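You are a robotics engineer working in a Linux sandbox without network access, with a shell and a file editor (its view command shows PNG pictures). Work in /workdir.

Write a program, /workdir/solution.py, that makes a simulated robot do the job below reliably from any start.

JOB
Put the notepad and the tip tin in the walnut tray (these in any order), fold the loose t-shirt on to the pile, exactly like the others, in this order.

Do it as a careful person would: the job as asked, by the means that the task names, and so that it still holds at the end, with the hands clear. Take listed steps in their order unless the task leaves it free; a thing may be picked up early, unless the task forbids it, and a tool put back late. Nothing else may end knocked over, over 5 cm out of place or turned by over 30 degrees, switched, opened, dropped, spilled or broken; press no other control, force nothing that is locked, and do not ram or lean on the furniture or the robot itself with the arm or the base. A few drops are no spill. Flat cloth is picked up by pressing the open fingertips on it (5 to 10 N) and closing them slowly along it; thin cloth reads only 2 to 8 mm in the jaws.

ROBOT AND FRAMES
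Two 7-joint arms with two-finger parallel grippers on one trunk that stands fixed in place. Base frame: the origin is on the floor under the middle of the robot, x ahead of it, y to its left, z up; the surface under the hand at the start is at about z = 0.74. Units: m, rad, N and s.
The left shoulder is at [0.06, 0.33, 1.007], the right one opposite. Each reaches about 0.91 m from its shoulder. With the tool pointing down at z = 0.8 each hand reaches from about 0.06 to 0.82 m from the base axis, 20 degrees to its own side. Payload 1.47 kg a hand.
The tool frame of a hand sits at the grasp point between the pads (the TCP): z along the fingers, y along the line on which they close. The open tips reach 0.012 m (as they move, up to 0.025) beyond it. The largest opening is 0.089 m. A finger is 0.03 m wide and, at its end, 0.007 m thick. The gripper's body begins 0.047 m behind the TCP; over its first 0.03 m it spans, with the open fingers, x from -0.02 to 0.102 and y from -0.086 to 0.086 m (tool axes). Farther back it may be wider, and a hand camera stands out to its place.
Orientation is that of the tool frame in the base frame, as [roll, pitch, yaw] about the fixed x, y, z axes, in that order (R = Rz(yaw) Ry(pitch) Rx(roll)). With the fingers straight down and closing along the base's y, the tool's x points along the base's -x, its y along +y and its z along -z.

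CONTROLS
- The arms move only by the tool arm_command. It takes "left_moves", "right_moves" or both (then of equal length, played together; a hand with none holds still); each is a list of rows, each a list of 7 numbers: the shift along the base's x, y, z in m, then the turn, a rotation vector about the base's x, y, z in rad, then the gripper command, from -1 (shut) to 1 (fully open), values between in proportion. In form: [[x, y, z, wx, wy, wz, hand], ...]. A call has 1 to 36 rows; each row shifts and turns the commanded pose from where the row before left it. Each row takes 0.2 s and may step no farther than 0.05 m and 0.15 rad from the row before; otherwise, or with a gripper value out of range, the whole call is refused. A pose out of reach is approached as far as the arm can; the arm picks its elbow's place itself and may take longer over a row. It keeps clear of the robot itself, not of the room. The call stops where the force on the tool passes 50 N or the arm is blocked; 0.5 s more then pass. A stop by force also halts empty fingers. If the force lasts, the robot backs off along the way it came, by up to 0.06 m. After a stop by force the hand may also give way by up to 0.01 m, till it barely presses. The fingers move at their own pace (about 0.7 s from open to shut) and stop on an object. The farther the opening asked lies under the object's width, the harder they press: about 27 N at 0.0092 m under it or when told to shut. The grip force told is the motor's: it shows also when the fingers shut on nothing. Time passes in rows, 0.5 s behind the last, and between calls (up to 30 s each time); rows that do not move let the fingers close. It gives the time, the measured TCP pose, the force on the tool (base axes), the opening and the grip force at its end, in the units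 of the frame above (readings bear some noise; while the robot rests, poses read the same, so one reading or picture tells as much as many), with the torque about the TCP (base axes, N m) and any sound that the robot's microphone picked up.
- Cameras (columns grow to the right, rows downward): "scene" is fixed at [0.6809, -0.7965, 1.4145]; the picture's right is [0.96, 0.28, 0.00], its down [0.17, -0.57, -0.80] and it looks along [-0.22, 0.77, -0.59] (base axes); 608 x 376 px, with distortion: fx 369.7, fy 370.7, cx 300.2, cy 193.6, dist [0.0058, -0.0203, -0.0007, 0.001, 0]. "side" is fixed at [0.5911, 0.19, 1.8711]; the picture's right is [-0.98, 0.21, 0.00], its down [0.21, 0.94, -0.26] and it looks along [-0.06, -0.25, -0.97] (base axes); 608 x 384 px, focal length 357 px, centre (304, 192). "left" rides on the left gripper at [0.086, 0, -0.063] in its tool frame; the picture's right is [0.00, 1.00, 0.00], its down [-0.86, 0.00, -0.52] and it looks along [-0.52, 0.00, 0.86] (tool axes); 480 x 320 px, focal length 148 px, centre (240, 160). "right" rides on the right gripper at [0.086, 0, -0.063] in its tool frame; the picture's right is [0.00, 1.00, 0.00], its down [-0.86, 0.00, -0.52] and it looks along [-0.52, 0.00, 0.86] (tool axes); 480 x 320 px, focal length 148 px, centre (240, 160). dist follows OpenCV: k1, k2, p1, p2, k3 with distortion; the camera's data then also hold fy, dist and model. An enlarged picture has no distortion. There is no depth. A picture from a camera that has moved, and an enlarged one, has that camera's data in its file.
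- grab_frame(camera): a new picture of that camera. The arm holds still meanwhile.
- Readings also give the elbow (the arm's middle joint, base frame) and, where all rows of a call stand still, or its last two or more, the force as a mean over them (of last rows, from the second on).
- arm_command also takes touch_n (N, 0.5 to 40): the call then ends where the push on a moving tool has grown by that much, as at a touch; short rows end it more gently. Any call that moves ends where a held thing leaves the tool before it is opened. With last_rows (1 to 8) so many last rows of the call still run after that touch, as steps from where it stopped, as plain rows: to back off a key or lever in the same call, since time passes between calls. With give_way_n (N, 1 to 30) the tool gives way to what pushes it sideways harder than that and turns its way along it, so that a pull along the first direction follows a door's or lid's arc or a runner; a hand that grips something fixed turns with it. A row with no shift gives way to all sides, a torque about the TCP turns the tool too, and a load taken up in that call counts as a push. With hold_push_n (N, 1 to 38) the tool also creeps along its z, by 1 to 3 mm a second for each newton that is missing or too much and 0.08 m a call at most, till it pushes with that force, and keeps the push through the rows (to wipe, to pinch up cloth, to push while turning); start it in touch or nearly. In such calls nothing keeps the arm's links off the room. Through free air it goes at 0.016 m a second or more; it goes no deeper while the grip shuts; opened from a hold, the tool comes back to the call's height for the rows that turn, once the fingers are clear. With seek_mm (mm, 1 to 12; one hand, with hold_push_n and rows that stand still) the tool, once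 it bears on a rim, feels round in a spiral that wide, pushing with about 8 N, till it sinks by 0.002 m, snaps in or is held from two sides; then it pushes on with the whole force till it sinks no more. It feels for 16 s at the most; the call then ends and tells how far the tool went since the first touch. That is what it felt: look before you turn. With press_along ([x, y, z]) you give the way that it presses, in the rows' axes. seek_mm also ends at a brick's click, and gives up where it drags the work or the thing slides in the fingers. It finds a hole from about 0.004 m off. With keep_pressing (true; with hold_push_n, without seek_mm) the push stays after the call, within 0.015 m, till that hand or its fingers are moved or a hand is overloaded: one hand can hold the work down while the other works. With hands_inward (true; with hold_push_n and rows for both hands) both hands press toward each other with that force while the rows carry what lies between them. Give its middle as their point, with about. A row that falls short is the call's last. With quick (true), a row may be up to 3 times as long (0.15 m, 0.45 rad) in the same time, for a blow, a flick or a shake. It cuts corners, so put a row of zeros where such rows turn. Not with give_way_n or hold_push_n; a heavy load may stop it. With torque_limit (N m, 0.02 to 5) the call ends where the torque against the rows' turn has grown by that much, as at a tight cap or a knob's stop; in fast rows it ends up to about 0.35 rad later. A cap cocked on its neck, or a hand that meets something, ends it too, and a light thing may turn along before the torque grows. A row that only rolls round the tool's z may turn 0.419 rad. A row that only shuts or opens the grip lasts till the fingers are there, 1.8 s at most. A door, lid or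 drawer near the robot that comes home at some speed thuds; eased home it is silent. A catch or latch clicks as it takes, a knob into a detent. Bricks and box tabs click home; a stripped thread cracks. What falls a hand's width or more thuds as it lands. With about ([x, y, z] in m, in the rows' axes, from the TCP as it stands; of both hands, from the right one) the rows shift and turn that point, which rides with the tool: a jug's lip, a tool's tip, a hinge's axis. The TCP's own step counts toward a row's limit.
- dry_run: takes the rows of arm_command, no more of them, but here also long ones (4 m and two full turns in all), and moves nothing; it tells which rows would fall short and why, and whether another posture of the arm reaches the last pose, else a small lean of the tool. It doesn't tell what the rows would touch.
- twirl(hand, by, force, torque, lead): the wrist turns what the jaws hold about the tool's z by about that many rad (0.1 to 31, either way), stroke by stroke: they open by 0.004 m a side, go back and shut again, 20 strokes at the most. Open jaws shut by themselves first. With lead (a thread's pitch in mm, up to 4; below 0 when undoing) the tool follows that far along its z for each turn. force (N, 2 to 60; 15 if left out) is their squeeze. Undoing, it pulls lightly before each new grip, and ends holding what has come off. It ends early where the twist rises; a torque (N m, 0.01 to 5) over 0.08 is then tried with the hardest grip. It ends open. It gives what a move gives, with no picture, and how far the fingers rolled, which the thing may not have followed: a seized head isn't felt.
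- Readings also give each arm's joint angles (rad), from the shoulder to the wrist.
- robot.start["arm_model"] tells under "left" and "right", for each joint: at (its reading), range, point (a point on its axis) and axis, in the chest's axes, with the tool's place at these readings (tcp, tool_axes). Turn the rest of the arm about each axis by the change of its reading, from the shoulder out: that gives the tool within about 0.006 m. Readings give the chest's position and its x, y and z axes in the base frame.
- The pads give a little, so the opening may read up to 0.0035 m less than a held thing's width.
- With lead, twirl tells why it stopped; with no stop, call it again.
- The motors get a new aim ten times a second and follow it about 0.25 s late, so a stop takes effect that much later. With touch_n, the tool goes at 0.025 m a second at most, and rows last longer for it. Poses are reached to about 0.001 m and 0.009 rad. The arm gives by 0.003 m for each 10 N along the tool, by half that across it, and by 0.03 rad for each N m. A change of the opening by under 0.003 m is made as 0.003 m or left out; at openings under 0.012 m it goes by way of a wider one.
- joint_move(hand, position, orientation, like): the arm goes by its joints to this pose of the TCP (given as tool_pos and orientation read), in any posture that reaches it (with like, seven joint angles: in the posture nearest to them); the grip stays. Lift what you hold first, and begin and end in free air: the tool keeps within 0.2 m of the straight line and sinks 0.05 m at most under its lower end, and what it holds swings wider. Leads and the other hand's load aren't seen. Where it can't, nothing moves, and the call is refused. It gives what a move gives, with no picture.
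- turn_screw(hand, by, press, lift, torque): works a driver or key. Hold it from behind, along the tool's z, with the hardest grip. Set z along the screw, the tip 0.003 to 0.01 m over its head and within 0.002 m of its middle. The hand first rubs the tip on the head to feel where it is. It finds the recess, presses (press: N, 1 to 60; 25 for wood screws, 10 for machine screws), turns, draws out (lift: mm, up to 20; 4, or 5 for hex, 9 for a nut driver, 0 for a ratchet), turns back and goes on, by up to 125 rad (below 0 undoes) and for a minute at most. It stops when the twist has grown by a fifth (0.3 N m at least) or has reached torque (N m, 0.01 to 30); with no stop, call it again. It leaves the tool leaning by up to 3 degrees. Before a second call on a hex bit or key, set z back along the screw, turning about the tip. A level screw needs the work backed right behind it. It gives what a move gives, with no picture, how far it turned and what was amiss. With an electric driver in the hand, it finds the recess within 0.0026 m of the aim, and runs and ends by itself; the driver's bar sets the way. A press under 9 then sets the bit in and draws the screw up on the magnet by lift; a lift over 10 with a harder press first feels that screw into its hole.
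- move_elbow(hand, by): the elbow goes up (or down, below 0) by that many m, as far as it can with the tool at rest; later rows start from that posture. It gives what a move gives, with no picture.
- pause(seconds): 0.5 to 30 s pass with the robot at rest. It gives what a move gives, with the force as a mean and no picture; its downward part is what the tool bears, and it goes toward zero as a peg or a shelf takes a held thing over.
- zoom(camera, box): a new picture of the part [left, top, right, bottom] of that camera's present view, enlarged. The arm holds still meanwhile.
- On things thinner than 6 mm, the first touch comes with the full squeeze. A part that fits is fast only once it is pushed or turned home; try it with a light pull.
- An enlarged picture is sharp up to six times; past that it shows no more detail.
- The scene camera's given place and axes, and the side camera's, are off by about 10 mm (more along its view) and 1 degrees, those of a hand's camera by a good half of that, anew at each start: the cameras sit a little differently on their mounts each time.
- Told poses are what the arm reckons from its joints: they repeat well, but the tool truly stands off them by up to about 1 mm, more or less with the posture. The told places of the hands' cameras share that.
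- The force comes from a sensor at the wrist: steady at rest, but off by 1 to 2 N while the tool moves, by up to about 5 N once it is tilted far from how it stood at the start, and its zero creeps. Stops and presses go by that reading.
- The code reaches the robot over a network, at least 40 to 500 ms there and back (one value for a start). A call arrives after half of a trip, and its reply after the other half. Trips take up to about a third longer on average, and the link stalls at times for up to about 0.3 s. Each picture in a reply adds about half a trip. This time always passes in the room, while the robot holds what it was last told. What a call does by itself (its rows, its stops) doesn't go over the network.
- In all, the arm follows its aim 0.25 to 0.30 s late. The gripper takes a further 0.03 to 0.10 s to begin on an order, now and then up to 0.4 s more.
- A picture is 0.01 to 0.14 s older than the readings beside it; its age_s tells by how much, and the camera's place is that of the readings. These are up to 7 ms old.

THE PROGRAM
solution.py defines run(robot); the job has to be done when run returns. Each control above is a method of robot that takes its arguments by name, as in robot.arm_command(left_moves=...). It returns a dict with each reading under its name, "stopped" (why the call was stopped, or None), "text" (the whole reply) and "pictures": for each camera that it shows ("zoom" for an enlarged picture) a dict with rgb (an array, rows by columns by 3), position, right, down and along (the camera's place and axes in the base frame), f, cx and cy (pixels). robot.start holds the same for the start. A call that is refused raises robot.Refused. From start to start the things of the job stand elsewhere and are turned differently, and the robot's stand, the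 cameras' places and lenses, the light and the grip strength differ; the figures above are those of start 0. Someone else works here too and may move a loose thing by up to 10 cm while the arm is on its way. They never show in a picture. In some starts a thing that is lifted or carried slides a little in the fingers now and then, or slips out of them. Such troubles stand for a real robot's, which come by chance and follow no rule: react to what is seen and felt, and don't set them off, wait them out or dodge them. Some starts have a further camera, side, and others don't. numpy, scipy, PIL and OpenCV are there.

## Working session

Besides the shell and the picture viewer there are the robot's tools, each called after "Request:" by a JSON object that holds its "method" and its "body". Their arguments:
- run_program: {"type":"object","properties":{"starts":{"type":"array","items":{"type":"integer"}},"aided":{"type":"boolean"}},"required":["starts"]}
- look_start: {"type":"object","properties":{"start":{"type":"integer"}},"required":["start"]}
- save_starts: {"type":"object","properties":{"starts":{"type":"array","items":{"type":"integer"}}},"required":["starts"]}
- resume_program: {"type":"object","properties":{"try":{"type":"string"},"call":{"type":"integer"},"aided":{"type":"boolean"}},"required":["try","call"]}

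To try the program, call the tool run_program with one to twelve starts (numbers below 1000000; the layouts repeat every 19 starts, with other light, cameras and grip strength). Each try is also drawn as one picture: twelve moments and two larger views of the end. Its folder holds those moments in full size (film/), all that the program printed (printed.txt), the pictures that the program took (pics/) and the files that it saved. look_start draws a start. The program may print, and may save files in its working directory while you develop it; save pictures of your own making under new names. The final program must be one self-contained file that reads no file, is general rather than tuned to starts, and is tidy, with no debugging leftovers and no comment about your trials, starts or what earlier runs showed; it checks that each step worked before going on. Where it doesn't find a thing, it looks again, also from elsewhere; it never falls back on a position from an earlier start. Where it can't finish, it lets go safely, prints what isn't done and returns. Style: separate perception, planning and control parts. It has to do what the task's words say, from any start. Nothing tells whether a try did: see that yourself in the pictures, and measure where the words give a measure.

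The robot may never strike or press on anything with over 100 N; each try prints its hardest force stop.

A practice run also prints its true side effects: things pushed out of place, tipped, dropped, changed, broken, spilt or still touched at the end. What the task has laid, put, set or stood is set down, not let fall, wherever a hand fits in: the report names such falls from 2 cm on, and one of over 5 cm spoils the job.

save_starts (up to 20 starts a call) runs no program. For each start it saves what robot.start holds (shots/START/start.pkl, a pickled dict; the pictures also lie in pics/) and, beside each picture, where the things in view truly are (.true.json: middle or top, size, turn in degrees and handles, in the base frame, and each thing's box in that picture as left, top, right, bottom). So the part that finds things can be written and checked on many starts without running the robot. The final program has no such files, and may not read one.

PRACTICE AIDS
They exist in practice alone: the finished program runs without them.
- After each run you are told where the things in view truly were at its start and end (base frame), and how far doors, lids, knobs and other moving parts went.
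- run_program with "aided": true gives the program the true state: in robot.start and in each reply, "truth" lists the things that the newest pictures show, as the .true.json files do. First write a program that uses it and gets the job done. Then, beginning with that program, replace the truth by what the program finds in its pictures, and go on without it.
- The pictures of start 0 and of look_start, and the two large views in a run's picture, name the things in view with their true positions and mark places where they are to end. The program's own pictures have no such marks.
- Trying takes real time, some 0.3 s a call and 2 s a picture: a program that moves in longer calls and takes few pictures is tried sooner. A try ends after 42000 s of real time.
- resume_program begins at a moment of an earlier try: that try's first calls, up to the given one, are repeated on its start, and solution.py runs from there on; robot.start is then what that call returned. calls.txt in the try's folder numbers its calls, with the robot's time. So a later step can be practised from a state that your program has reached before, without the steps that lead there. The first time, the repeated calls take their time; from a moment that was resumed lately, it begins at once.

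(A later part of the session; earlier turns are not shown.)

Request:
{"method": "run_program", "body": {"starts": [0], "aided": true}}

```text
start 0: the program ran to its end; ended at 17 s after 14 calls; force stops 0; side effects: staff tee is still touched; picture: runs/002_start0/film.png
truly, at the start (base frame, m): notepad middle [0.392, -0.128, 0.787], turned -78.0 degrees; walnut tray top [0.76, -0.24, 0.744], turned -90.0 degrees; tip tin middle [0.499, -0.213, 0.797], turned -92.0 degrees; staff t-shirt middle [0.502, 0.355, 0.784], its own corners (two of the hem, then the upper outer ends) [[0.535, 0.293, 0.741], [0.464, 0.491, 0.748], [0.542, 0.425, 0.741], [0.545, 0.385, 0.741]], the middle of its top edge [0.548, 0.444, 0.741], 14% lying open; folded red t-shirt middle [0.45, -0.175, 0.769], turned -91.0 degrees; folded red t-shirt middle [0.456, -0.185, 0.749], turned -94.0 degrees
truly, at the end (base frame, m): notepad middle [0.392, -0.128, 0.787], turned -78.0 degrees; walnut tray top [0.76, -0.24, 0.744], turned -90.0 degrees; tip tin middle [0.499, -0.213, 0.797], turned -92.0 degrees; staff t-shirt middle [0.494, 0.339, 1.106], its own corners (two of the hem, then the upper outer ends) [[0.501, 0.298, 0.811], [0.439, 0.387, 0.872], [0.535, 0.367, 1.166], [0.565, 0.327, 0.939]], the middle of its top edge [0.538, 0.38, 1.146], 8% lying open; folded red t-shirt middle [0.45, -0.175, 0.769], turned -91.0 degrees; folded red t-shirt middle [0.456, -0.185, 0.749], turned -94.0 degrees
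158.40468835830688
taken
[{'name': 'notepad', 'centre': [0.392, -0.128, 0.787], 'size': [0.055, 0.09, 0.016], 'yaw': -78.0, 'tilt': 0, 'foot_top_z': [0.779, 0.795]}, {'name': 'walnut tray', 'top': [0.76, -0.24, 0.744], 'size': [0.192, 0.122], 'yaw': -90.0}, {'name': 'tip tin', 'centre': [0.499, -0.213, 0.797], 'size': [0.05, 0.05, 0.036], 'yaw': -92.0, 'tilt': 0, 'foot_top_z': [0.779, 0.815]}, {'name': 'staff t-shirt', 'centre': [0.494, 0.339, 1.106], 'corners': [[0.589, 0.319, 0.998], [0.607, 0.437, 1.087], [0.421, 0.39, 1.269], [0.429, 0.259, 0.89]], 'top_z': 1.305, 'own_corners': [[0.501, 0.299, 0.811], [0.439, 0.387, 0.872], [0.535, 0.367, 1.166], [0.565, 0.327, 0.939]], 'lies_open': 0.08, 'neck': [0.538, 0.38, 1.146]}, {'name': 'folded red t-shirt', 'centre': [0.45, -0.175, 0.769], 'size': [0.286, 0.372, 0.02], 'yaw': -91.0, 'tilt': 0, 'foot_top_z': [0.76, 0.779]}, {'name': 'folded red t-shirt', 'centre': [0.456, -0.185, 0.749], 'size': [0.286, 0.372, 0.02], 'yaw': -94.0, 'tilt': 0, 'foot_top_z': [0.736, 0.762]}]
grab 161.59457397460938
dry 163.78875541687012
{'stopped': None, 'text': 'left hand would fall short: row 1, 2, 3, 4, 5 (row 1: joint 7 at its end (1 is at the shoulder); short by 0.1 m and 0.0 rad; no clear posture reaches the last pose from here)', 'left hand would fall short': 'row 1, 2, 3, 4, 5 (row 1: joint 7 at its end (1 is at the shoulder); short by 0.1 m and 0.0 rad; no clear posture reaches the last pose from here)', 'truth': [{'name': 'notepad', 'centre': [0.392, -0.128, 0.787], 'size': [0.055, 0.09, 0.016], 'yaw': -78.0, 'tilt': 0, 'foot_top_z': [0.779, 0.795]}, {'name': 'walnut tray', 'top': [0.76, -0.24, 0.744], 'size': [0.192, 0.122], 'yaw': -90.0}, {'name': 'tip tin', 'centre': [0.499, -0.213, 0.797], 'size': [0.05, 0.05, 0.036], 'yaw': -92.0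, 'tilt': 0, 'foot_top_z': [0.779, 0.815]}, {'name': 'staff t-shirt', 'centre': [0.494, 0.339, 1.106], 'corners': [[0.589, 0.319, 0.998], [0.607, 0.436, 1.087], [0.421, 0.39, 1.269], [0.429, 0.259, 0.89]], 'top_z': 1.305, 'own_corners': [[0.501, 0.298, 0.811], [0.439, 0.387, 0.872], [0.535, 0.367, 1.166], [0.565, 0.326, 0.939]], 'lies_open': 0.08, 'neck': [0.538, 0.38, 1.146]}, {'name': 'folded red t-shirt', 'centre': [0.45, -0.175, 0.769], 'size': [0.286, 0.372, 0.02], 'yaw': -91.0, 'tilt': 0, 'foot_top_z': [0.76, 0.779]}, {'name': 'folded red t-shirt', 'centre': [0.456, -0.185, 0.749], 'size': [0.286, 0.372, 0.02], 'yaw': -94.0, 'tilt': 0, 'foot_top_z': [0.736, 0.762]}], 'pictures': {}}
```

View /workdir/runs/002_start0/film.png

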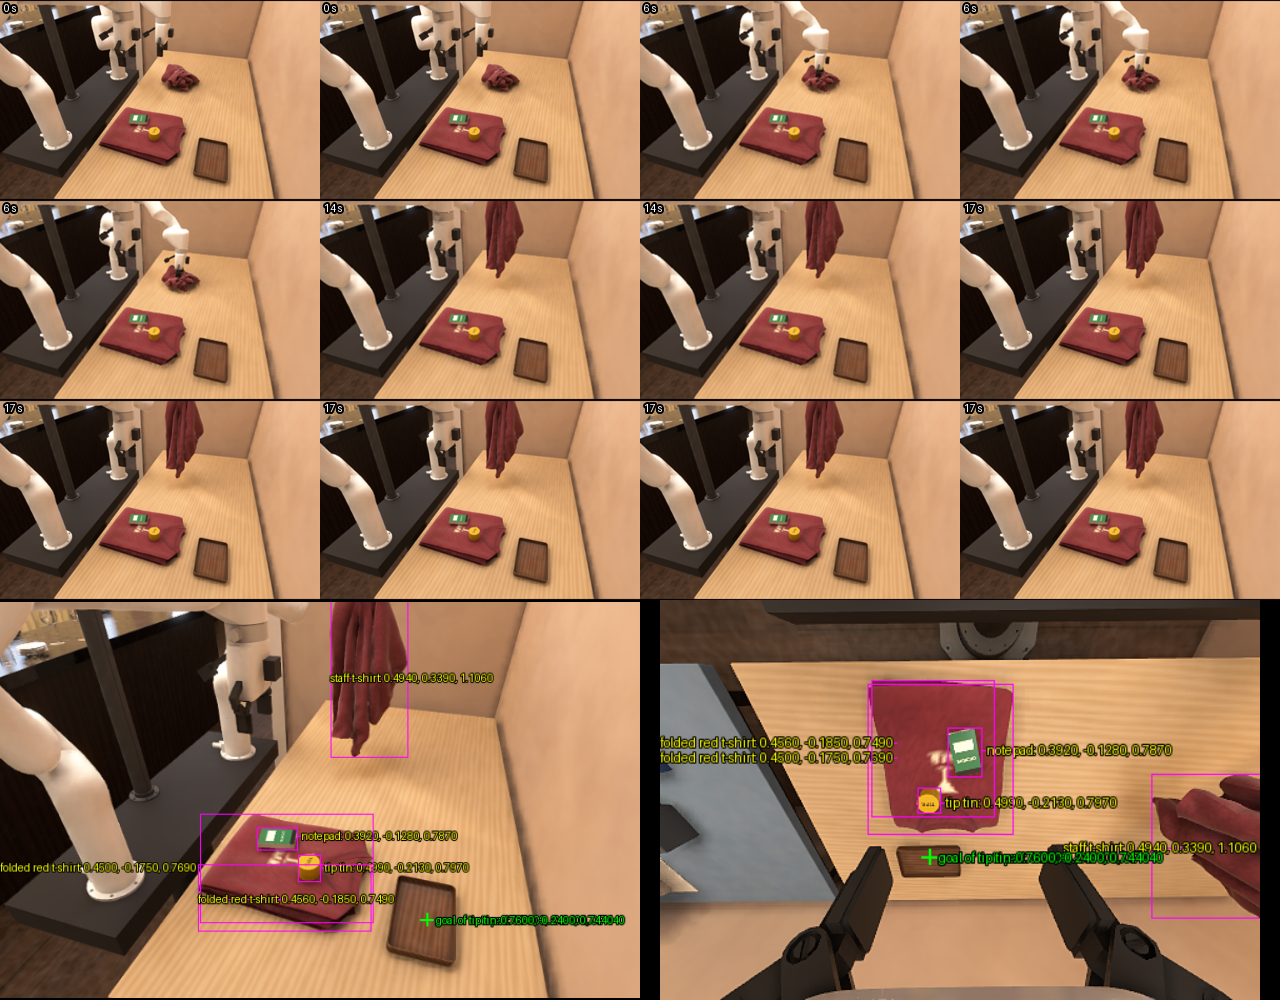

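```bash
cd /workdir; python3 -c "
import cv2,numpy as np
ims=[cv2.imread(f'runs/002_start0/pics/{n}.png') for n in ['001_zoom','002_zoom','003_zoom','004_zoom','006_zoom','015_side']]
print([i.shape for i in ims])
ims=[cv2.resize(i,(608,384)) for i in ims]
cv2.imwrite('tmp/a.png',np.vstack([np.hstack(ims[i*2:i*2+2]) for i in range(3)]))
"; cat runs/002_start0/pics/00[1-7]_zoom.json
```

```text
[(384, 608, 3), (384, 608, 3), (378, 608, 3), (378, 608, 3), (320, 480, 3), (384, 608, 3)]
{"position": [0.5911, 0.19, 1.8711], "right": [-0.9767, 0.2145, 0.0], "down": [0.2071, 0.9429, -0.261], "along": [-0.056, -0.2549, -0.9653], "f": 1142.6, "cx": 236.8, "cy": 294.4, "age_s": 0.023}{"position": [0.5911, 0.19, 1.8711], "right": [-0.9767, 0.2145, 0.0], "down": [0.2071, 0.9429, -0.261], "along": [-0.056, -0.2549, -0.9653], "f": 1371.1, "cx": 127.4, "cy": -353.3, "age_s": 0.046}{"position": [0.6809, -0.7965, 1.4145], "right": [0.9605, 0.2783, 0.0], "down": [0.1652, -0.5701, -0.8048], "along": [-0.2239, 0.773, -0.5936], "f": 1556.0, "cx": 115.7, "cy": 392.6, "age_s": 0.024}{"position": [0.6809, -0.7965, 1.4145], "right": [0.9605, 0.2783, 0.0], "down": [0.1652, -0.5701, -0.8048], "along": [-0.2239, 0.773, -0.5936], "f": 998.4, "cx": 372.2, "cy": 9.6, "age_s": 0.027}{"position": [0.3393, 0.3508, 1.0912], "right": [-0.0009, 1.0, -0.0013], "down": [0.8558, 0.0014, 0.5173], "along": [0.5173, -0.0007, -0.8558], "f": 295.6, "cx": 240.0, "cy": 180.0, "age_s": 0.042}{"position": [0.3394, 0.3506, 1.0912], "right": [-0.0006, 1.0, -0.0008], "down": [0.8558, 0.0009, 0.5172], "along": [0.5172, -0.0004, -0.8558], "f": 147.8, "cx": 240.0, "cy": 160.0, "age_s": 0.026}
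```

View /workdir/tmp/a.png

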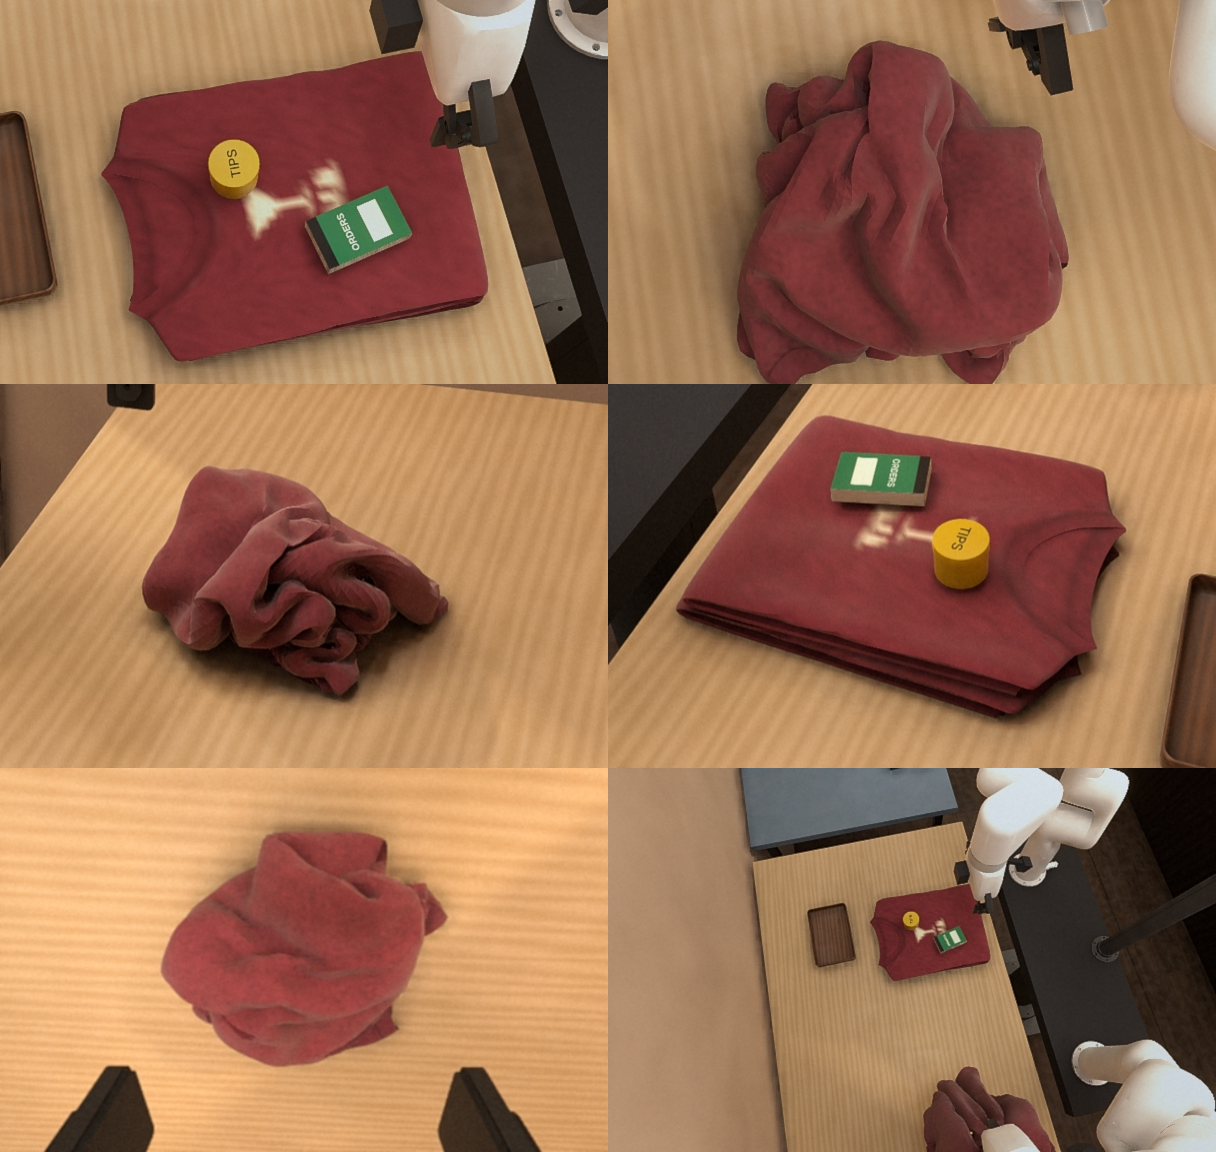

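```bash
mkdir -p /workdir/dev; cd /workdir; cat > dev/util.py <<'EOF'
import json, cv2, numpy as np, glob, os
def load(path):
    path=path[:-4] if path.endswith('.png') else path
    d=json.load(open(path+'.json'))
    for k in ('position','right','down','along','dist'):
        if k in d: d[k]=np.array(d[k],float)
    d['rgb']=cv2.imread(path+'.png')[:,:,::-1].copy()
    return d
def proj(p,P):
    q=np.asarray(P,float)-p['position']
    x,y,z=q@p['right'],q@p['down'],q@p['along']
    z=np.where(z>1e-3,z,np.nan)
    x,y=x/z,y/z
    if 'dist' in p:
        k1,k2,p1,p2,k3=p['dist']; r2=x*x+y*y; g=1+k1*r2+k2*r2**2+k3*r2**3
        x,y=x*g+2*p1*x*y+p2*(r2+2*x*x), y*g+p1*(r2+2*y*y)+2*p2*x*y
        x=np.where(r2<1.5,x,np.nan)
    return np.stack([p['cx']+p['f']*x,p['cy']+p.get('fy',p['f'])*y],-1)
def ortho(p,z=0.74,x=(0.1,1.2),y=(-0.7,1.3),res=0.002,grid=True):
    X,Y=np.meshgrid(np.arange(x[1],x[0],-res),np.arange(y[1],y[0],-res),indexing='ij')
    uv=np.nan_to_num(proj(p,np.stack([X,Y,np.full_like(X,z)],-1)),nan=-10).astype(np.float32)-0.5
    im=cv2.remap(p['rgb'][:,:,::-1],uv[...,0],uv[...,1],cv2.INTER_LINEAR)
    if grid:
        for a in np.arange(np.ceil(x[0]*10),x[1]*10+.01)/10:
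            r=int(round((x[1]-a)/res)); cv2.putText(im,f'{a:.1f}',(0,r+4),0,0.4,(255,255,0),1)
            for b in np.arange(np.ceil(y[0]*10),y[1]*10+.01)/10:
                c=int(round((y[1]-b)/res)); cv2.circle(im,(c,r),1,(255,255,0),-1)
        for b in np.arange(np.ceil(y[0]*10),y[1]*10+.01)/10:
            cv2.putText(im,f'{b:.1f}',(int((y[1]-b)/res)-10,12),0,0.4,(255,255,0),1)
    return im
def sheet(ims,cols,out,size=None,labels=None):
    ims=[cv2.imread(i) if isinstance(i,str) else i for i in ims]
    size=size or (ims[0].shape[1],ims[0].shape[0])
    res=[]
    for k,i in enumerate(ims):
        s=min(size[0]/i.shape[1],size[1]/i.shape[0])
        j=cv2.resize(i,(int(i.shape[1]*s),int(i.shape[0]*s)),interpolation=cv2.INTER_AREA)
        c=np.zeros((size[1],size[0],3),np.uint8); c[:j.shape[0],:j.shape[1]]=j
        if labels: cv2.putText(c,str(labels[k]),(3,size[1]-6),0,0.5,(0,255,0),1)
        res.append(c)
    while len(res)%cols: res.append(np.zeros_like(res[0]))
    cv2.imwrite(out,np.vstack([np.hstack(res[i:i+cols]) for i in range(0,len(res),cols)]))
EOF
python3 -c "
import sys; sys.path.insert(0,'dev')
from util import *
sheet([ortho(load('shots/7/pics/000_side')),ortho(load('shots/17/pics/000_side'))],1,'tmp/a.png')
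"
```

```text
(no output)
```

View /workdir/tmp/a.png

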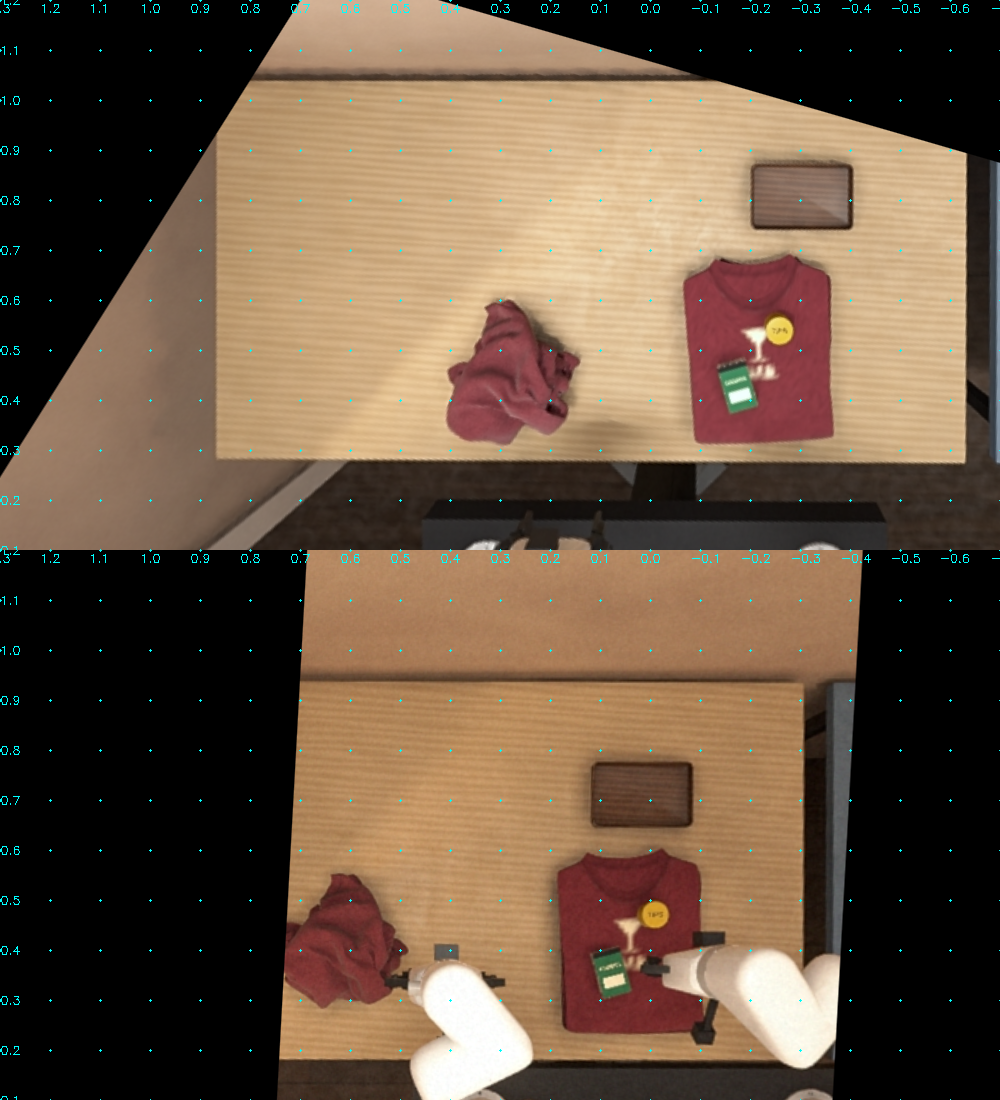

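```bash
cd /workdir; cat > dev/lib0.py <<'EOF'
import time, json
import cv2
import numpy as np
from scipy.spatial.transform import Rotation as Rot

HANDS = ('left', 'right')
UP = np.array([0.0, 0.0, 1.0])
DOWN = np.diag([1.0, -1.0, -1.0])
ZT = 0.74
T0 = time.time()

def unit(v):
    v = np.asarray(v, float)
    return v / max(np.linalg.norm(v), 1e-9)

def aim(yaw=0.0, lean=0.0, towards=None):
    towards = yaw if towards is None else towards
    axis = np.array([np.sin(towards), -np.cos(towards), 0.0])
    return (Rot.from_rotvec(axis * lean) * Rot.from_euler('z', yaw)).as_matrix() @ DOWN

class Chain:
    def __init__(self, model, chest):
        self.at = np.array(model['at']); self.range = np.array(model['range'])
        self.point = np.array(model['point']) + chest
        self.axis = np.array([unit(a) for a in model['axis']])
        self.tcp = np.array(model['tcp']) + chest
        self.axes = Rot.from_matrix(np.array(model['tool_axes']).T).as_matrix()
        self.shoulder = self.point[0]
    def forward(self, q):
        R, t = np.eye(3), np.zeros(3)
        pts, axs = [], []
        turns = Rot.from_rotvec(self.axis * (q - self.at)[:, None]).as_matrix()
        for p, a, T in zip(self.point, self.axis, turns):
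            pts.append(R @ p + t); axs.append(R @ a)
            t = t + R @ (p - T @ p); R = R @ T
        return R @ self.tcp + t, R @ self.axes, np.array(pts), np.array(axs)
    def solve(self, pos, R, q=None):
        s = self.axis[0][2]
        d = pos - R[:, 2] * 0.247 - self.shoulder
        rest = np.array([s * np.arctan2(d[1], d[0]), 0.0, 0, 1.3, 0, 1.0, 0])
        q = rest.copy() if q is None else np.array(q, float)
        for i in range(80):
            p, Rq, pts, axs = self.forward(q)
            e = np.r_[pos - p, 0.3 * Rot.from_matrix(R @ Rq.T).as_rotvec()]
            J = np.vstack([np.cross(axs, p - pts).T, 0.3 * axs.T])
            Jp = J.T @ np.linalg.inv(J @ J.T + 1e-3 * np.eye(6))
            pull = (rest - q) * np.array([.3, 0, .3, 0, .05, 0, 0]) * (i < 55)
            dq = Jp @ e + pull - Jp @ (J @ pull)
            q = np.clip(q + dq * min(1, 0.3 / max(abs(dq).max(), 1e-9)), self.range[:, 0] + .02, self.range[:, 1] - .02)
        return q, np.linalg.norm(e)

class Bot:
    def __init__(self, robot):
        self.robot = robot
        self.now = dict(robot.start)
        chest = np.array([0, 0, 1.007])
        self.chain = {h: Chain(MODEL[h], chest) for h in HANDS}
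        self.grip = {h: (1.0 if self.now[h + '_width'] > 0.085 else -1.0 if self.now[h + '_gripper_force'] > 5 else self.now[h + '_width'] / 0.089 * 2 - 1) for h in HANDS}
    def note(self, r, tag=''):
        self.now.update(r)
        odd = [l for l in r['text'].split('\n') if 'reach' in l or 'short' in l or 'stop' in l or 'sound' in l or 'left the' in l]
        print(f"[{time.time()-T0:.0f}s t={r.get('t')}] {tag}", r['stopped'] or '', *odd,
              *[f"| {h[0]} {np.round(self.pos(h),3).tolist()} w{self.now[h+'_width']:.4f} f{self.now[h+'_ft_force']}" for h in HANDS], flush=True)
        return r
    def pos(self, h): return np.array(self.now[h + '_tool_pos'])
    def rot(self, h): return Rot.from_euler('xyz', self.now[h + '_orientation']).as_matrix()
    def q(self, h): return np.array(self.now[h + '_joint angles'])
    def rows(self, paths, step, turn):
        cur = {h: [self.pos(h), self.rot(h), self.grip[h]] for h in paths}
        rows = {h: [] for h in paths}
        for k in range(max(len(p) for p in paths.values())):
            legs = {}
            for h, path in paths.items():
                w = list(path[min(k, len(path) - 1)]) + [None, None]
                w = [c if v is None else v for c, v in zip(cur[h], w)]
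                legs[h] = (np.array(w[0]) - cur[h][0], Rot.from_matrix(w[1] @ cur[h][1].T).as_rotvec(), w[2])
                cur[h] = [np.array(w[0], float), w[1], w[2]]
            n = max(1, *[int(np.ceil(max(np.linalg.norm(d) / step, np.linalg.norm(a) / turn))) for d, a, _ in legs.values()])
            for h, (d, a, g) in legs.items():
                rows[h] += [[*map(float, d / n), *map(float, a / n), float(g)]] * n
        return rows
    def move(self, paths, step=0.049, turn=0.148, tag='move', rest=0, **kw):
        rows = self.rows(paths, step, turn)
        if step > 0.05: kw['quick'] = True
        for h in rows: rows[h] += [[0, 0, 0, 0, 0, 0, rows[h][-1][6]]] * rest
        n = len(next(iter(rows.values())))
        for i in range(0, n, 36):
            r = self.note(self.robot.arm_command(**{h + '_moves': v[i:i + 36] for h, v in rows.items()}, **kw), tag)
            for h in rows: self.grip[h] = rows[h][i:i + 36][-1][6]
            if r['stopped']: break
        return r
    def swing(self, h, pos, R):
        q, e = self.chain[h].solve(np.array(pos), R)
        r = self.note(self.robot.joint_move(hand=h, position=list(map(float, pos)), orientation=Rot.from_matrix(R).as_euler('xyz').tolist(), like=q.tolist()), 'swing')
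        return r
    def look(self, cam, box=None):
        r = self.robot.grab_frame(camera=cam) if box is None else self.robot.zoom(camera=cam, box=box)
        self.now['truth'] = r.get('truth')
        return r['pictures'][cam if box is None else 'zoom']
    def shirt(self):
        for t in self.now.get('truth') or []:
            if t['name'] == 'staff t-shirt':
                print('   truth', {k: t[k] for k in ('own_corners', 'neck', 'lies_open', 'top_z')}); return t
def opening(w): return w / 0.089 * 2 - 1
EOF
python3 - <<'EOF'
import pickle
d=pickle.load(open('/workdir/shots/0/start.pkl','rb'))
open('/workdir/dev/lib0.py','a').write('MODEL='+repr(d['arm_model'])+'\n')
EOF
cat > dev/mk.sh <<'EOF'
#!/bin/bash
cat /workdir/dev/lib0.py "$@" > /workdir/solution.py
EOF
chmod +x dev/mk.sh
cd dev; python3 -c "
from lib0 import *
np.set_printoptions(precision=2,suppress=True)
c={h:Chain(MODEL[h],np.array([0,0,1.007])) for h in HANDS}
for h in HANDS:
  for pos,R in [((0.5,0.3,1.0),aim()),((0.5,-0.3,1.0),aim()),((0.5,0.3,1.45),aim(0,1.0)),((0.3,0.3,.75),aim(0,0)),((0.9,0.3,.75),aim(0,.7)),((0.5,0.3,1.7),aim(0,2.0))]:
    print(h,pos,c[h].solve(np.array(pos),R))
print(c['right'].forward(np.zeros(7)))
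"
```

```text
left (0.5, 0.3, 1.0) (array([ 0.07, -0.11,  0.  ,  2.07, -0.  ,  1.18,  0.07]), np.float64(3.9215470202962474e-16))
left (0.5, -0.3, 1.0) (array([ 0.96,  1.  ,  0.  ,  0.51, -0.  ,  1.51,  0.96]), np.float64(0.06641298984002918))
left (0.5, 0.3, 1.45) (array([ 0.12, -0.44, -0.  ,  1.53, -0.11,  1.05,  0.12]), np.float64(2.3884369470038656e-16))
left (0.3, 0.3, 0.75) (array([ 0.12, -0.19,  0.  ,  3.05, -0.  ,  0.28,  0.12]), np.float64(6.205941342508039e-16))
left (0.9, 0.3, 0.75) (array([ 0.04,  1.35, -0.02,  0.82, -0.05,  0.27,  0.09]), np.float64(4.4030724958673505e-16))
left (0.5, 0.3, 1.7) (array([ 0.05, -0.25, -0.02,  1.33, -0.37,  0.06,  0.35]), np.float64(1.4662456504793073e-15))
right (0.5, 0.3, 1.0) (array([ 0.96,  1.  , -0.  ,  0.51,  0.  ,  1.51,  0.96]), np.float64(0.066379663525294))
right (0.5, -0.3, 1.0) (array([ 0.07, -0.11,  0.  ,  2.07,  0.  ,  1.18,  0.07]), np.float64(2.505745689309696e-16))
right (0.5, 0.3, 1.45) (array([ 1.26,  0.82, -0.81,  0.21, -0.1 ,  1.33,  0.79]), np.float64(0.12912173976566246))
right (0.3, 0.3, 0.75) (array([1.21, 0.98, 0.  , 1.2 , 0.  , 0.97, 1.21]), np.float64(2.7433488102791216e-16))
right (0.9, 0.3, 0.75) (array([ 0.76,  1.61, -0.47,  0.31, -0.04,  0.56,  0.93]), np.float64(0.2044698571106879))
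right (0.5, 0.3, 1.7) (array([ 1.45,  0.77, -1.52,  0.55, -0.33,  0.51,  1.01]), np.float64(0.1652019479053584))
(array([-0.04, -0.33,  1.89]), array([[-1.,  0.,  0.],
       [-0., -1., -0.],
       [ 0., -0.,  1.]]), array([[ 0.06, -0.33,  1.01],
       [ 0.06, -0.33,  1.01],
       [ 0.06, -0.33,  1.3 ],
       [ 0.11, -0.33,  1.3 ],
       [ 0.03, -0.33,  1.64],
       [ 0.03, -0.33,  1.64],
       [-0.04, -0.33,  1.74]]), array([[ 0.,  0.,  1.],
       [-0.,  1.,  0.],
       [ 0.,  0.,  1.],
       [-0.,  1., -0.],
       [-0., -0.,  1.],
       [ 0.,  1.,  0.],
       [ 0., -0.,  1.]]))
```

```bash
cd /workdir; cat > dev/e1.py <<'EOF'
def run(robot):
    b = Bot(robot)
    T = {t['name']: t for t in robot.start['truth']}
    c = np.array(T['staff t-shirt']['centre'])
    yp = T['folded red t-shirt']['centre'][1] + 0.15
    x0 = T['walnut tray']['top'][0] - 0.53
    b.swing('left', [c[0], c[1], 1.15], aim(0, 0.25))
    b.swing('right', [0.45, -0.3, 1.2], aim(0.5, 0.3))
    b.look('left'); b.look('right')
    b.move({'left': [([c[0], c[1], 0.88], aim())]}, step=0.12)
    b.move({'left': [([c[0], c[1], 0.80], aim())]})
    b.move({'left': [(None, None, -1)]}, tag='shut')
    x = x0 + 0.25
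    b.move({'left': [([x, c[1], 1.0], aim()), ([x, yp + 0.12, 1.42], aim(0, 1.0))]}, step=0.07)
    b.look('scene'); b.shirt()
    b.move({'left': [([x, yp + 0.45, 1.05], aim(0, 0.4))]})
    b.look('scene'); b.look('right'); b.look('side'); b.shirt()
EOF
dev/mk.sh dev/e1.py
```

```text
(no output)
```

Request:
{"method": "run_program", "body": {"starts": [0,1,7,9], "aided": true}}

```text
start 0: the program ran to its end; ended at 21 s after 13 calls; force stops 0; side effects: staff tee is still touched; picture: runs/003_start0/film.png
truly, at the start (base frame, m): notepad middle [0.392, -0.128, 0.787], turned -78.0 degrees; walnut tray top [0.76, -0.24, 0.744], turned -90.0 degrees; tip tin middle [0.499, -0.213, 0.797], turned -92.0 degrees; staff t-shirt middle [0.502, 0.355, 0.784], its own corners (two of the hem, then the upper outer ends) [[0.535, 0.293, 0.741], [0.464, 0.491, 0.748], [0.542, 0.425, 0.741], [0.545, 0.385, 0.741]], the middle of its top edge [0.548, 0.444, 0.741], 14% lying open; folded red t-shirt middle [0.45, -0.175, 0.769], turned -91.0 degrees; folded red t-shirt middle [0.456, -0.185, 0.749], turned -94.0 degrees
truly, at the end (base frame, m): notepad middle [0.392, -0.128, 0.787], turned -78.0 degrees; walnut tray top [0.76, -0.24, 0.744], turned -90.0 degrees; tip tin middle [0.499, -0.213, 0.797], turned -92.0 degrees; staff t-shirt middle [0.485, 0.401, 0.923], its own corners (two of the hem, then the upper outer ends) [[0.425, 0.355, 0.742], [0.486, 0.454, 0.805], [0.533, 0.424, 0.939], [0.522, 0.377, 0.741]], the middle of its top edge [0.543, 0.439, 0.932], 9% lying open; folded red t-shirt middle [0.45, -0.175, 0.769], turned -91.0 degrees
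[2s t=3.8] swing  | l [0.502, 0.355, 1.151] w0.0887 f[0.1, -0.1, -0.2] | r [0.367, -0.137, 1.109] w0.0887 f[0.0, 0.2, 0.0]
[4s t=6.8] swing  | l [0.502, 0.355, 1.15] w0.0887 f[0.2, 0.0, -0.2] | r [0.45, -0.3, 1.2] w0.0887 f[0.1, 0.1, 0.0]
[6s t=9.2] move  | l [0.503, 0.356, 0.881] w0.0887 f[0.2, 0.1, -0.1] | r [0.45, -0.3, 1.2] w0.0887 f[0.1, 0.2, 0.1]
[13s t=10.3] move  | l [0.501, 0.354, 0.8] w0.0887 f[0.0, 0.1, 2.1] | r [0.45, -0.3, 1.2] w0.0887 f[-0.1, 0.0, 0.2]
[82s t=13.5] shut  | l [0.501, 0.355, 0.8] w0.0133 f[0.5, 1.0, 2.6] | r [0.45, -0.3, 1.2] w0.0887 f[0.0, 0.1, 0.1]
[150s t=17.1] move  | l [0.48, 0.084, 1.418] w0.0125 f[0.5, 0.1, -1.7] | r [0.45, -0.3, 1.2] w0.0887 f[0.1, 0.2, 0.0]
   truth {'own_corners': [[0.51, 0.085, 1.04], [0.56, 0.135, 1.197], [0.565, 0.09, 1.341], [0.593, 0.056, 1.142]], 'neck': [0.577, 0.121, 1.347], 'lies_open': 0.09, 'top_z': 1.444}
[200s t=20.2] move  | l [0.48, 0.415, 1.05] w0.0125 f[0.0, 0.1, -1.2] | r [0.45, -0.3, 1.2] w0.0887 f[0.3, 0.4, 0.1]
   truth {'own_corners': [[0.425, 0.355, 0.742], [0.482, 0.454, 0.805], [0.532, 0.425, 0.939], [0.522, 0.377, 0.741]], 'neck': [0.542, 0.441, 0.932], 'lies_open': 0.09, 'top_z': 1.062}

start 1: the program ran to its end; ended at 21 s after 13 calls; force stops 0; side effects: staff tee is still touched; picture: runs/003_start1/film.png
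truly, at the start (base frame, m): notepad middle [0.454, -0.257, 0.787], turned -81.0 degrees; walnut tray top [0.81, -0.39, 0.744], turned -90.0 degrees; tip tin middle [0.556, -0.347, 0.797], turned -95.0 degrees; staff t-shirt middle [0.551, 0.187, 0.784], its own corners (two of the hem, then the upper outer ends) [[0.576, 0.122, 0.741], [0.532, 0.328, 0.748], [0.601, 0.251, 0.741], [0.598, 0.212, 0.741]], the middle of its top edge [0.609, 0.269, 0.741], 14% lying open; folded red t-shirt middle [0.509, -0.306, 0.769], turned -94.0 degrees; folded red t-shirt middle [0.514, -0.32, 0.749], turned -97.0 degrees
truly, at the end (base frame, m): notepad middle [0.454, -0.257, 0.787], turned -81.0 degrees; walnut tray top [0.81, -0.39, 0.744], turned -90.0 degrees; tip tin middle [0.556, -0.347, 0.797], turned -95.0 degrees; staff t-shirt middle [0.535, 0.266, 0.92], its own corners (two of the hem, then the upper outer ends) [[0.46, 0.217, 0.742], [0.556, 0.315, 0.805], [0.585, 0.266, 0.945], [0.576, 0.232, 0.742]], the middle of its top edge [0.586, 0.319, 0.948], 9% lying open; folded red t-shirt middle [0.509, -0.306, 0.769], turned -94.0 degrees
[2s t=4.0] swing  | l [0.551, 0.188, 1.15] w0.0889 f[-0.1, 0.1, 0.0] | r [0.379, -0.265, 1.091] w0.0889 f[0.1, 0.1, 0.0]
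[4s t=7.1] swing  | l [0.551, 0.187, 1.15] w0.0889 f[0.0, 0.2, -0.3] | r [0.45, -0.3, 1.2] w0.0889 f[0.0, 0.1, -0.2]
[6s t=9.8] move  | l [0.551, 0.186, 0.881] w0.0889 f[-0.2, 0.0, 0.0] | r [0.45, -0.3, 1.2] w0.0889 f[0.1, 0.1, -0.1]
[14s t=10.9] move  | l [0.552, 0.187, 0.8] w0.0889 f[-0.4, 0.1, 2.4] | r [0.45, -0.3, 1.2] w0.0889 f[0.1, 0.1, 0.0]
[79s t=14.2] shut  | l [0.552, 0.188, 0.801] w0.0129 f[0.2, 0.9, 2.6] | r [0.45, -0.3, 1.2] w0.0889 f[0.1, 0.0, 0.0]
[129s t=17.0] move  | l [0.53, -0.051, 1.419] w0.0125 f[0.4, -0.3, -1.4] | r [0.45, -0.3, 1.2] w0.0889 f[0.0, 0.1, 0.0]
   truth {'own_corners': [[0.537, -0.048, 1.025], [0.638, -0.016, 1.203], [0.613, -0.074, 1.346], [0.632, -0.083, 1.142]], 'neck': [0.607, -0.007, 1.357], 'lies_open': 0.08, 'top_z': 1.443}
[180s t=20.3] move  | l [0.529, 0.28, 1.05] w0.0125 f[0.0, -0.3, -1.5] | r [0.45, -0.3, 1.2] w0.0889 f[0.1, 0.0, -0.3]
   truth {'own_corners': [[0.46, 0.217, 0.742], [0.557, 0.316, 0.806], [0.585, 0.266, 0.945], [0.576, 0.233, 0.742]], 'neck': [0.588, 0.318, 0.947], 'lies_open': 0.09, 'top_z': 1.062}

start 7: the program ran to its end; ended at 26 s after 13 calls; force stops 0; side effects: staff tee is still touched; picture: runs/003_start7/film.png
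truly, at the start (base frame, m): notepad middle [0.454, -0.162, 0.787], turned -74.0 degrees; walnut tray top [0.81, -0.29, 0.744], turned -90.0 degrees; tip tin middle [0.566, -0.238, 0.797], turned -88.0 degrees; staff t-shirt middle [0.454, 0.269, 0.784], its own corners (two of the hem, then the upper outer ends) [[0.465, 0.201, 0.741], [0.464, 0.41, 0.748], [0.516, 0.322, 0.741], [0.505, 0.284, 0.741]], the middle of its top edge [0.527, 0.338, 0.741], 14% lying open; folded red t-shirt middle [0.515, -0.204, 0.769], turned -87.0 degrees; folded red t-shirt middle [0.52, -0.209, 0.749], turned -89.0 degrees
truly, at the end (base frame, m): notepad middle [0.454, -0.162, 0.787], turned -74.0 degrees; walnut tray top [0.81, -0.29, 0.744], turned -90.0 degrees; tip tin middle [0.566, -0.238, 0.797], turned -88.0 degrees; staff t-shirt middle [0.538, 0.377, 0.919], its own corners (two of the hem, then the upper outer ends) [[0.462, 0.359, 0.742], [0.59, 0.425, 0.811], [0.584, 0.373, 0.949], [0.579, 0.338, 0.742]], the middle of its top edge [0.607, 0.413, 0.963], 9% lying open; folded red t-shirt middle [0.515, -0.204, 0.769], turned -87.0 degrees
[2s t=4.0] swing  | l [0.454, 0.269, 1.15] w0.0890 f[-0.2, 0.2, 0.1] | r [0.349, -0.177, 1.113] w0.0890 f[0.0, 0.0, 0.0]
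[4s t=7.3] swing  | l [0.454, 0.269, 1.15] w0.0890 f[-0.2, 0.2, 0.2] | r [0.45, -0.3, 1.2] w0.0890 f[-0.4, 0.3, 0.2]
[6s t=10.5] move  | l [0.454, 0.268, 0.88] w0.0890 f[0.4, -0.2, 0.0] | r [0.45, -0.3, 1.2] w0.0890 f[-0.3, 0.4, 0.5]
[15s t=11.9] move  | l [0.456, 0.269, 0.801] w0.0890 f[-0.1, 0.1, 1.7] | r [0.45, -0.3, 1.2] w0.0890 f[0.3, 0.2, 0.1]
[94s t=15.7] shut  | l [0.455, 0.269, 0.801] w0.0112 f[0.3, 1.3, 2.9] | r [0.45, -0.3, 1.2] w0.0890 f[-0.2, 0.4, 0.2]
[152s t=18.9] move  | l [0.53, 0.061, 1.419] w0.0102 f[-0.3, 0.7, -0.7] | r [0.45, -0.3, 1.2] w0.0890 f[-0.2, 0.0, 0.6]
   truth {'own_corners': [[0.526, 0.119, 1.037], [0.646, 0.088, 1.209], [0.608, 0.041, 1.35], [0.627, 0.037, 1.141]], 'neck': [0.621, 0.096, 1.381], 'lies_open': 0.08, 'top_z': 1.457}
[223s t=23.6] move  | l [0.53, 0.39, 1.05] w0.0102 f[-0.2, 0.5, -1.0] | r [0.45, -0.3, 1.2] w0.0890 f[-0.3, 0.3, 0.3]
   truth {'own_corners': [[0.462, 0.359, 0.742], [0.59, 0.425, 0.811], [0.584, 0.373, 0.949], [0.579, 0.338, 0.742]], 'neck': [0.607, 0.413, 0.963], 'lies_open': 0.09, 'top_z': 1.064}

start 9: the program ran to its end; ended at 20 s after 13 calls; force stops 0; side effects: staff tee is still touched; picture: runs/003_start9/film.png
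truly, at the start (base frame, m): notepad middle [0.387, -0.168, 0.787], turned -75.0 degrees; walnut tray top [0.76, -0.24, 0.744], turned -90.0 degrees; tip tin middle [0.498, -0.246, 0.797], turned -89.0 degrees; staff t-shirt middle [0.471, 0.375, 0.784], its own corners (two of the hem, then the upper outer ends) [[0.462, 0.306, 0.741], [0.52, 0.507, 0.748], [0.545, 0.408, 0.741], [0.524, 0.374, 0.741]], the middle of its top edge [0.561, 0.42, 0.741], 14% lying open; folded red t-shirt middle [0.448, -0.211, 0.769], turned -88.0 degrees; folded red t-shirt middle [0.453, -0.217, 0.749], turned -90.0 degrees
truly, at the end (base frame, m): notepad middle [0.387, -0.168, 0.787], turned -75.0 degrees; walnut tray top [0.76, -0.24, 0.744], turned -90.0 degrees; tip tin middle [0.498, -0.246, 0.797], turned -89.0 degrees; staff t-shirt middle [0.474, 0.346, 0.874], its own corners (two of the hem, then the upper outer ends) [[0.493, 0.184, 0.744], [0.402, 0.256, 0.742], [0.545, 0.346, 0.94], [0.512, 0.337, 0.741]], the middle of its top edge [0.536, 0.374, 0.962], 13% lying open; folded red t-shirt middle [0.448, -0.211, 0.769], turned -88.0 degrees
[2s t=3.6] swing  | l [0.471, 0.375, 1.15] w0.0887 f[0.6, 0.0, 0.2] | r [0.369, -0.128, 1.091] w0.0887 f[0.0, 0.2, 0.3]
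[4s t=6.7] swing  | l [0.471, 0.375, 1.15] w0.0887 f[0.3, 0.3, 0.0] | r [0.45, -0.3, 1.2] w0.0887 f[-0.1, 0.0, 0.3]
[5s t=8.6] move  | l [0.471, 0.375, 0.88] w0.0887 f[0.1, -0.1, 0.1] | r [0.45, -0.3, 1.2] w0.0887 f[-0.4, -0.5, 0.4]
[14s t=9.7] move  | l [0.471, 0.375, 0.802] w0.0887 f[0.4, 0.4, 2.4] | r [0.45, -0.3, 1.2] w0.0887 f[-0.4, -0.2, -0.3]
[70s t=12.4] shut  | l [0.472, 0.376, 0.802] w0.0105 f[0.7, 0.6, 2.9] | r [0.45, -0.3, 1.2] w0.0887 f[-0.2, -0.2, -0.2]
[121s t=15.5] move  | l [0.478, 0.053, 1.419] w0.0099 f[-0.4, 0.2, -1.5] | r [0.45, -0.3, 1.2] w0.0887 f[-0.4, 0.2, -0.1]
   truth {'own_corners': [[0.513, 0.011, 0.924], [0.424, 0.092, 0.92], [0.555, 0.008, 1.342], [0.549, 0.01, 1.126]], 'neck': [0.559, 0.043, 1.367], 'lies_open': 0.08, 'top_z': 1.457}
[162s t=18.7] move  | l [0.481, 0.382, 1.049] w0.0099 f[0.4, -0.5, -1.1] | r [0.45, -0.3, 1.2] w0.0887 f[-0.1, 0.0, -0.1]
   truth {'own_corners': [[0.493, 0.184, 0.744], [0.402, 0.256, 0.742], [0.546, 0.349, 0.939], [0.512, 0.337, 0.741]], 'neck': [0.536, 0.375, 0.962], 'lies_open': 0.13, 'top_z': 1.07}
```

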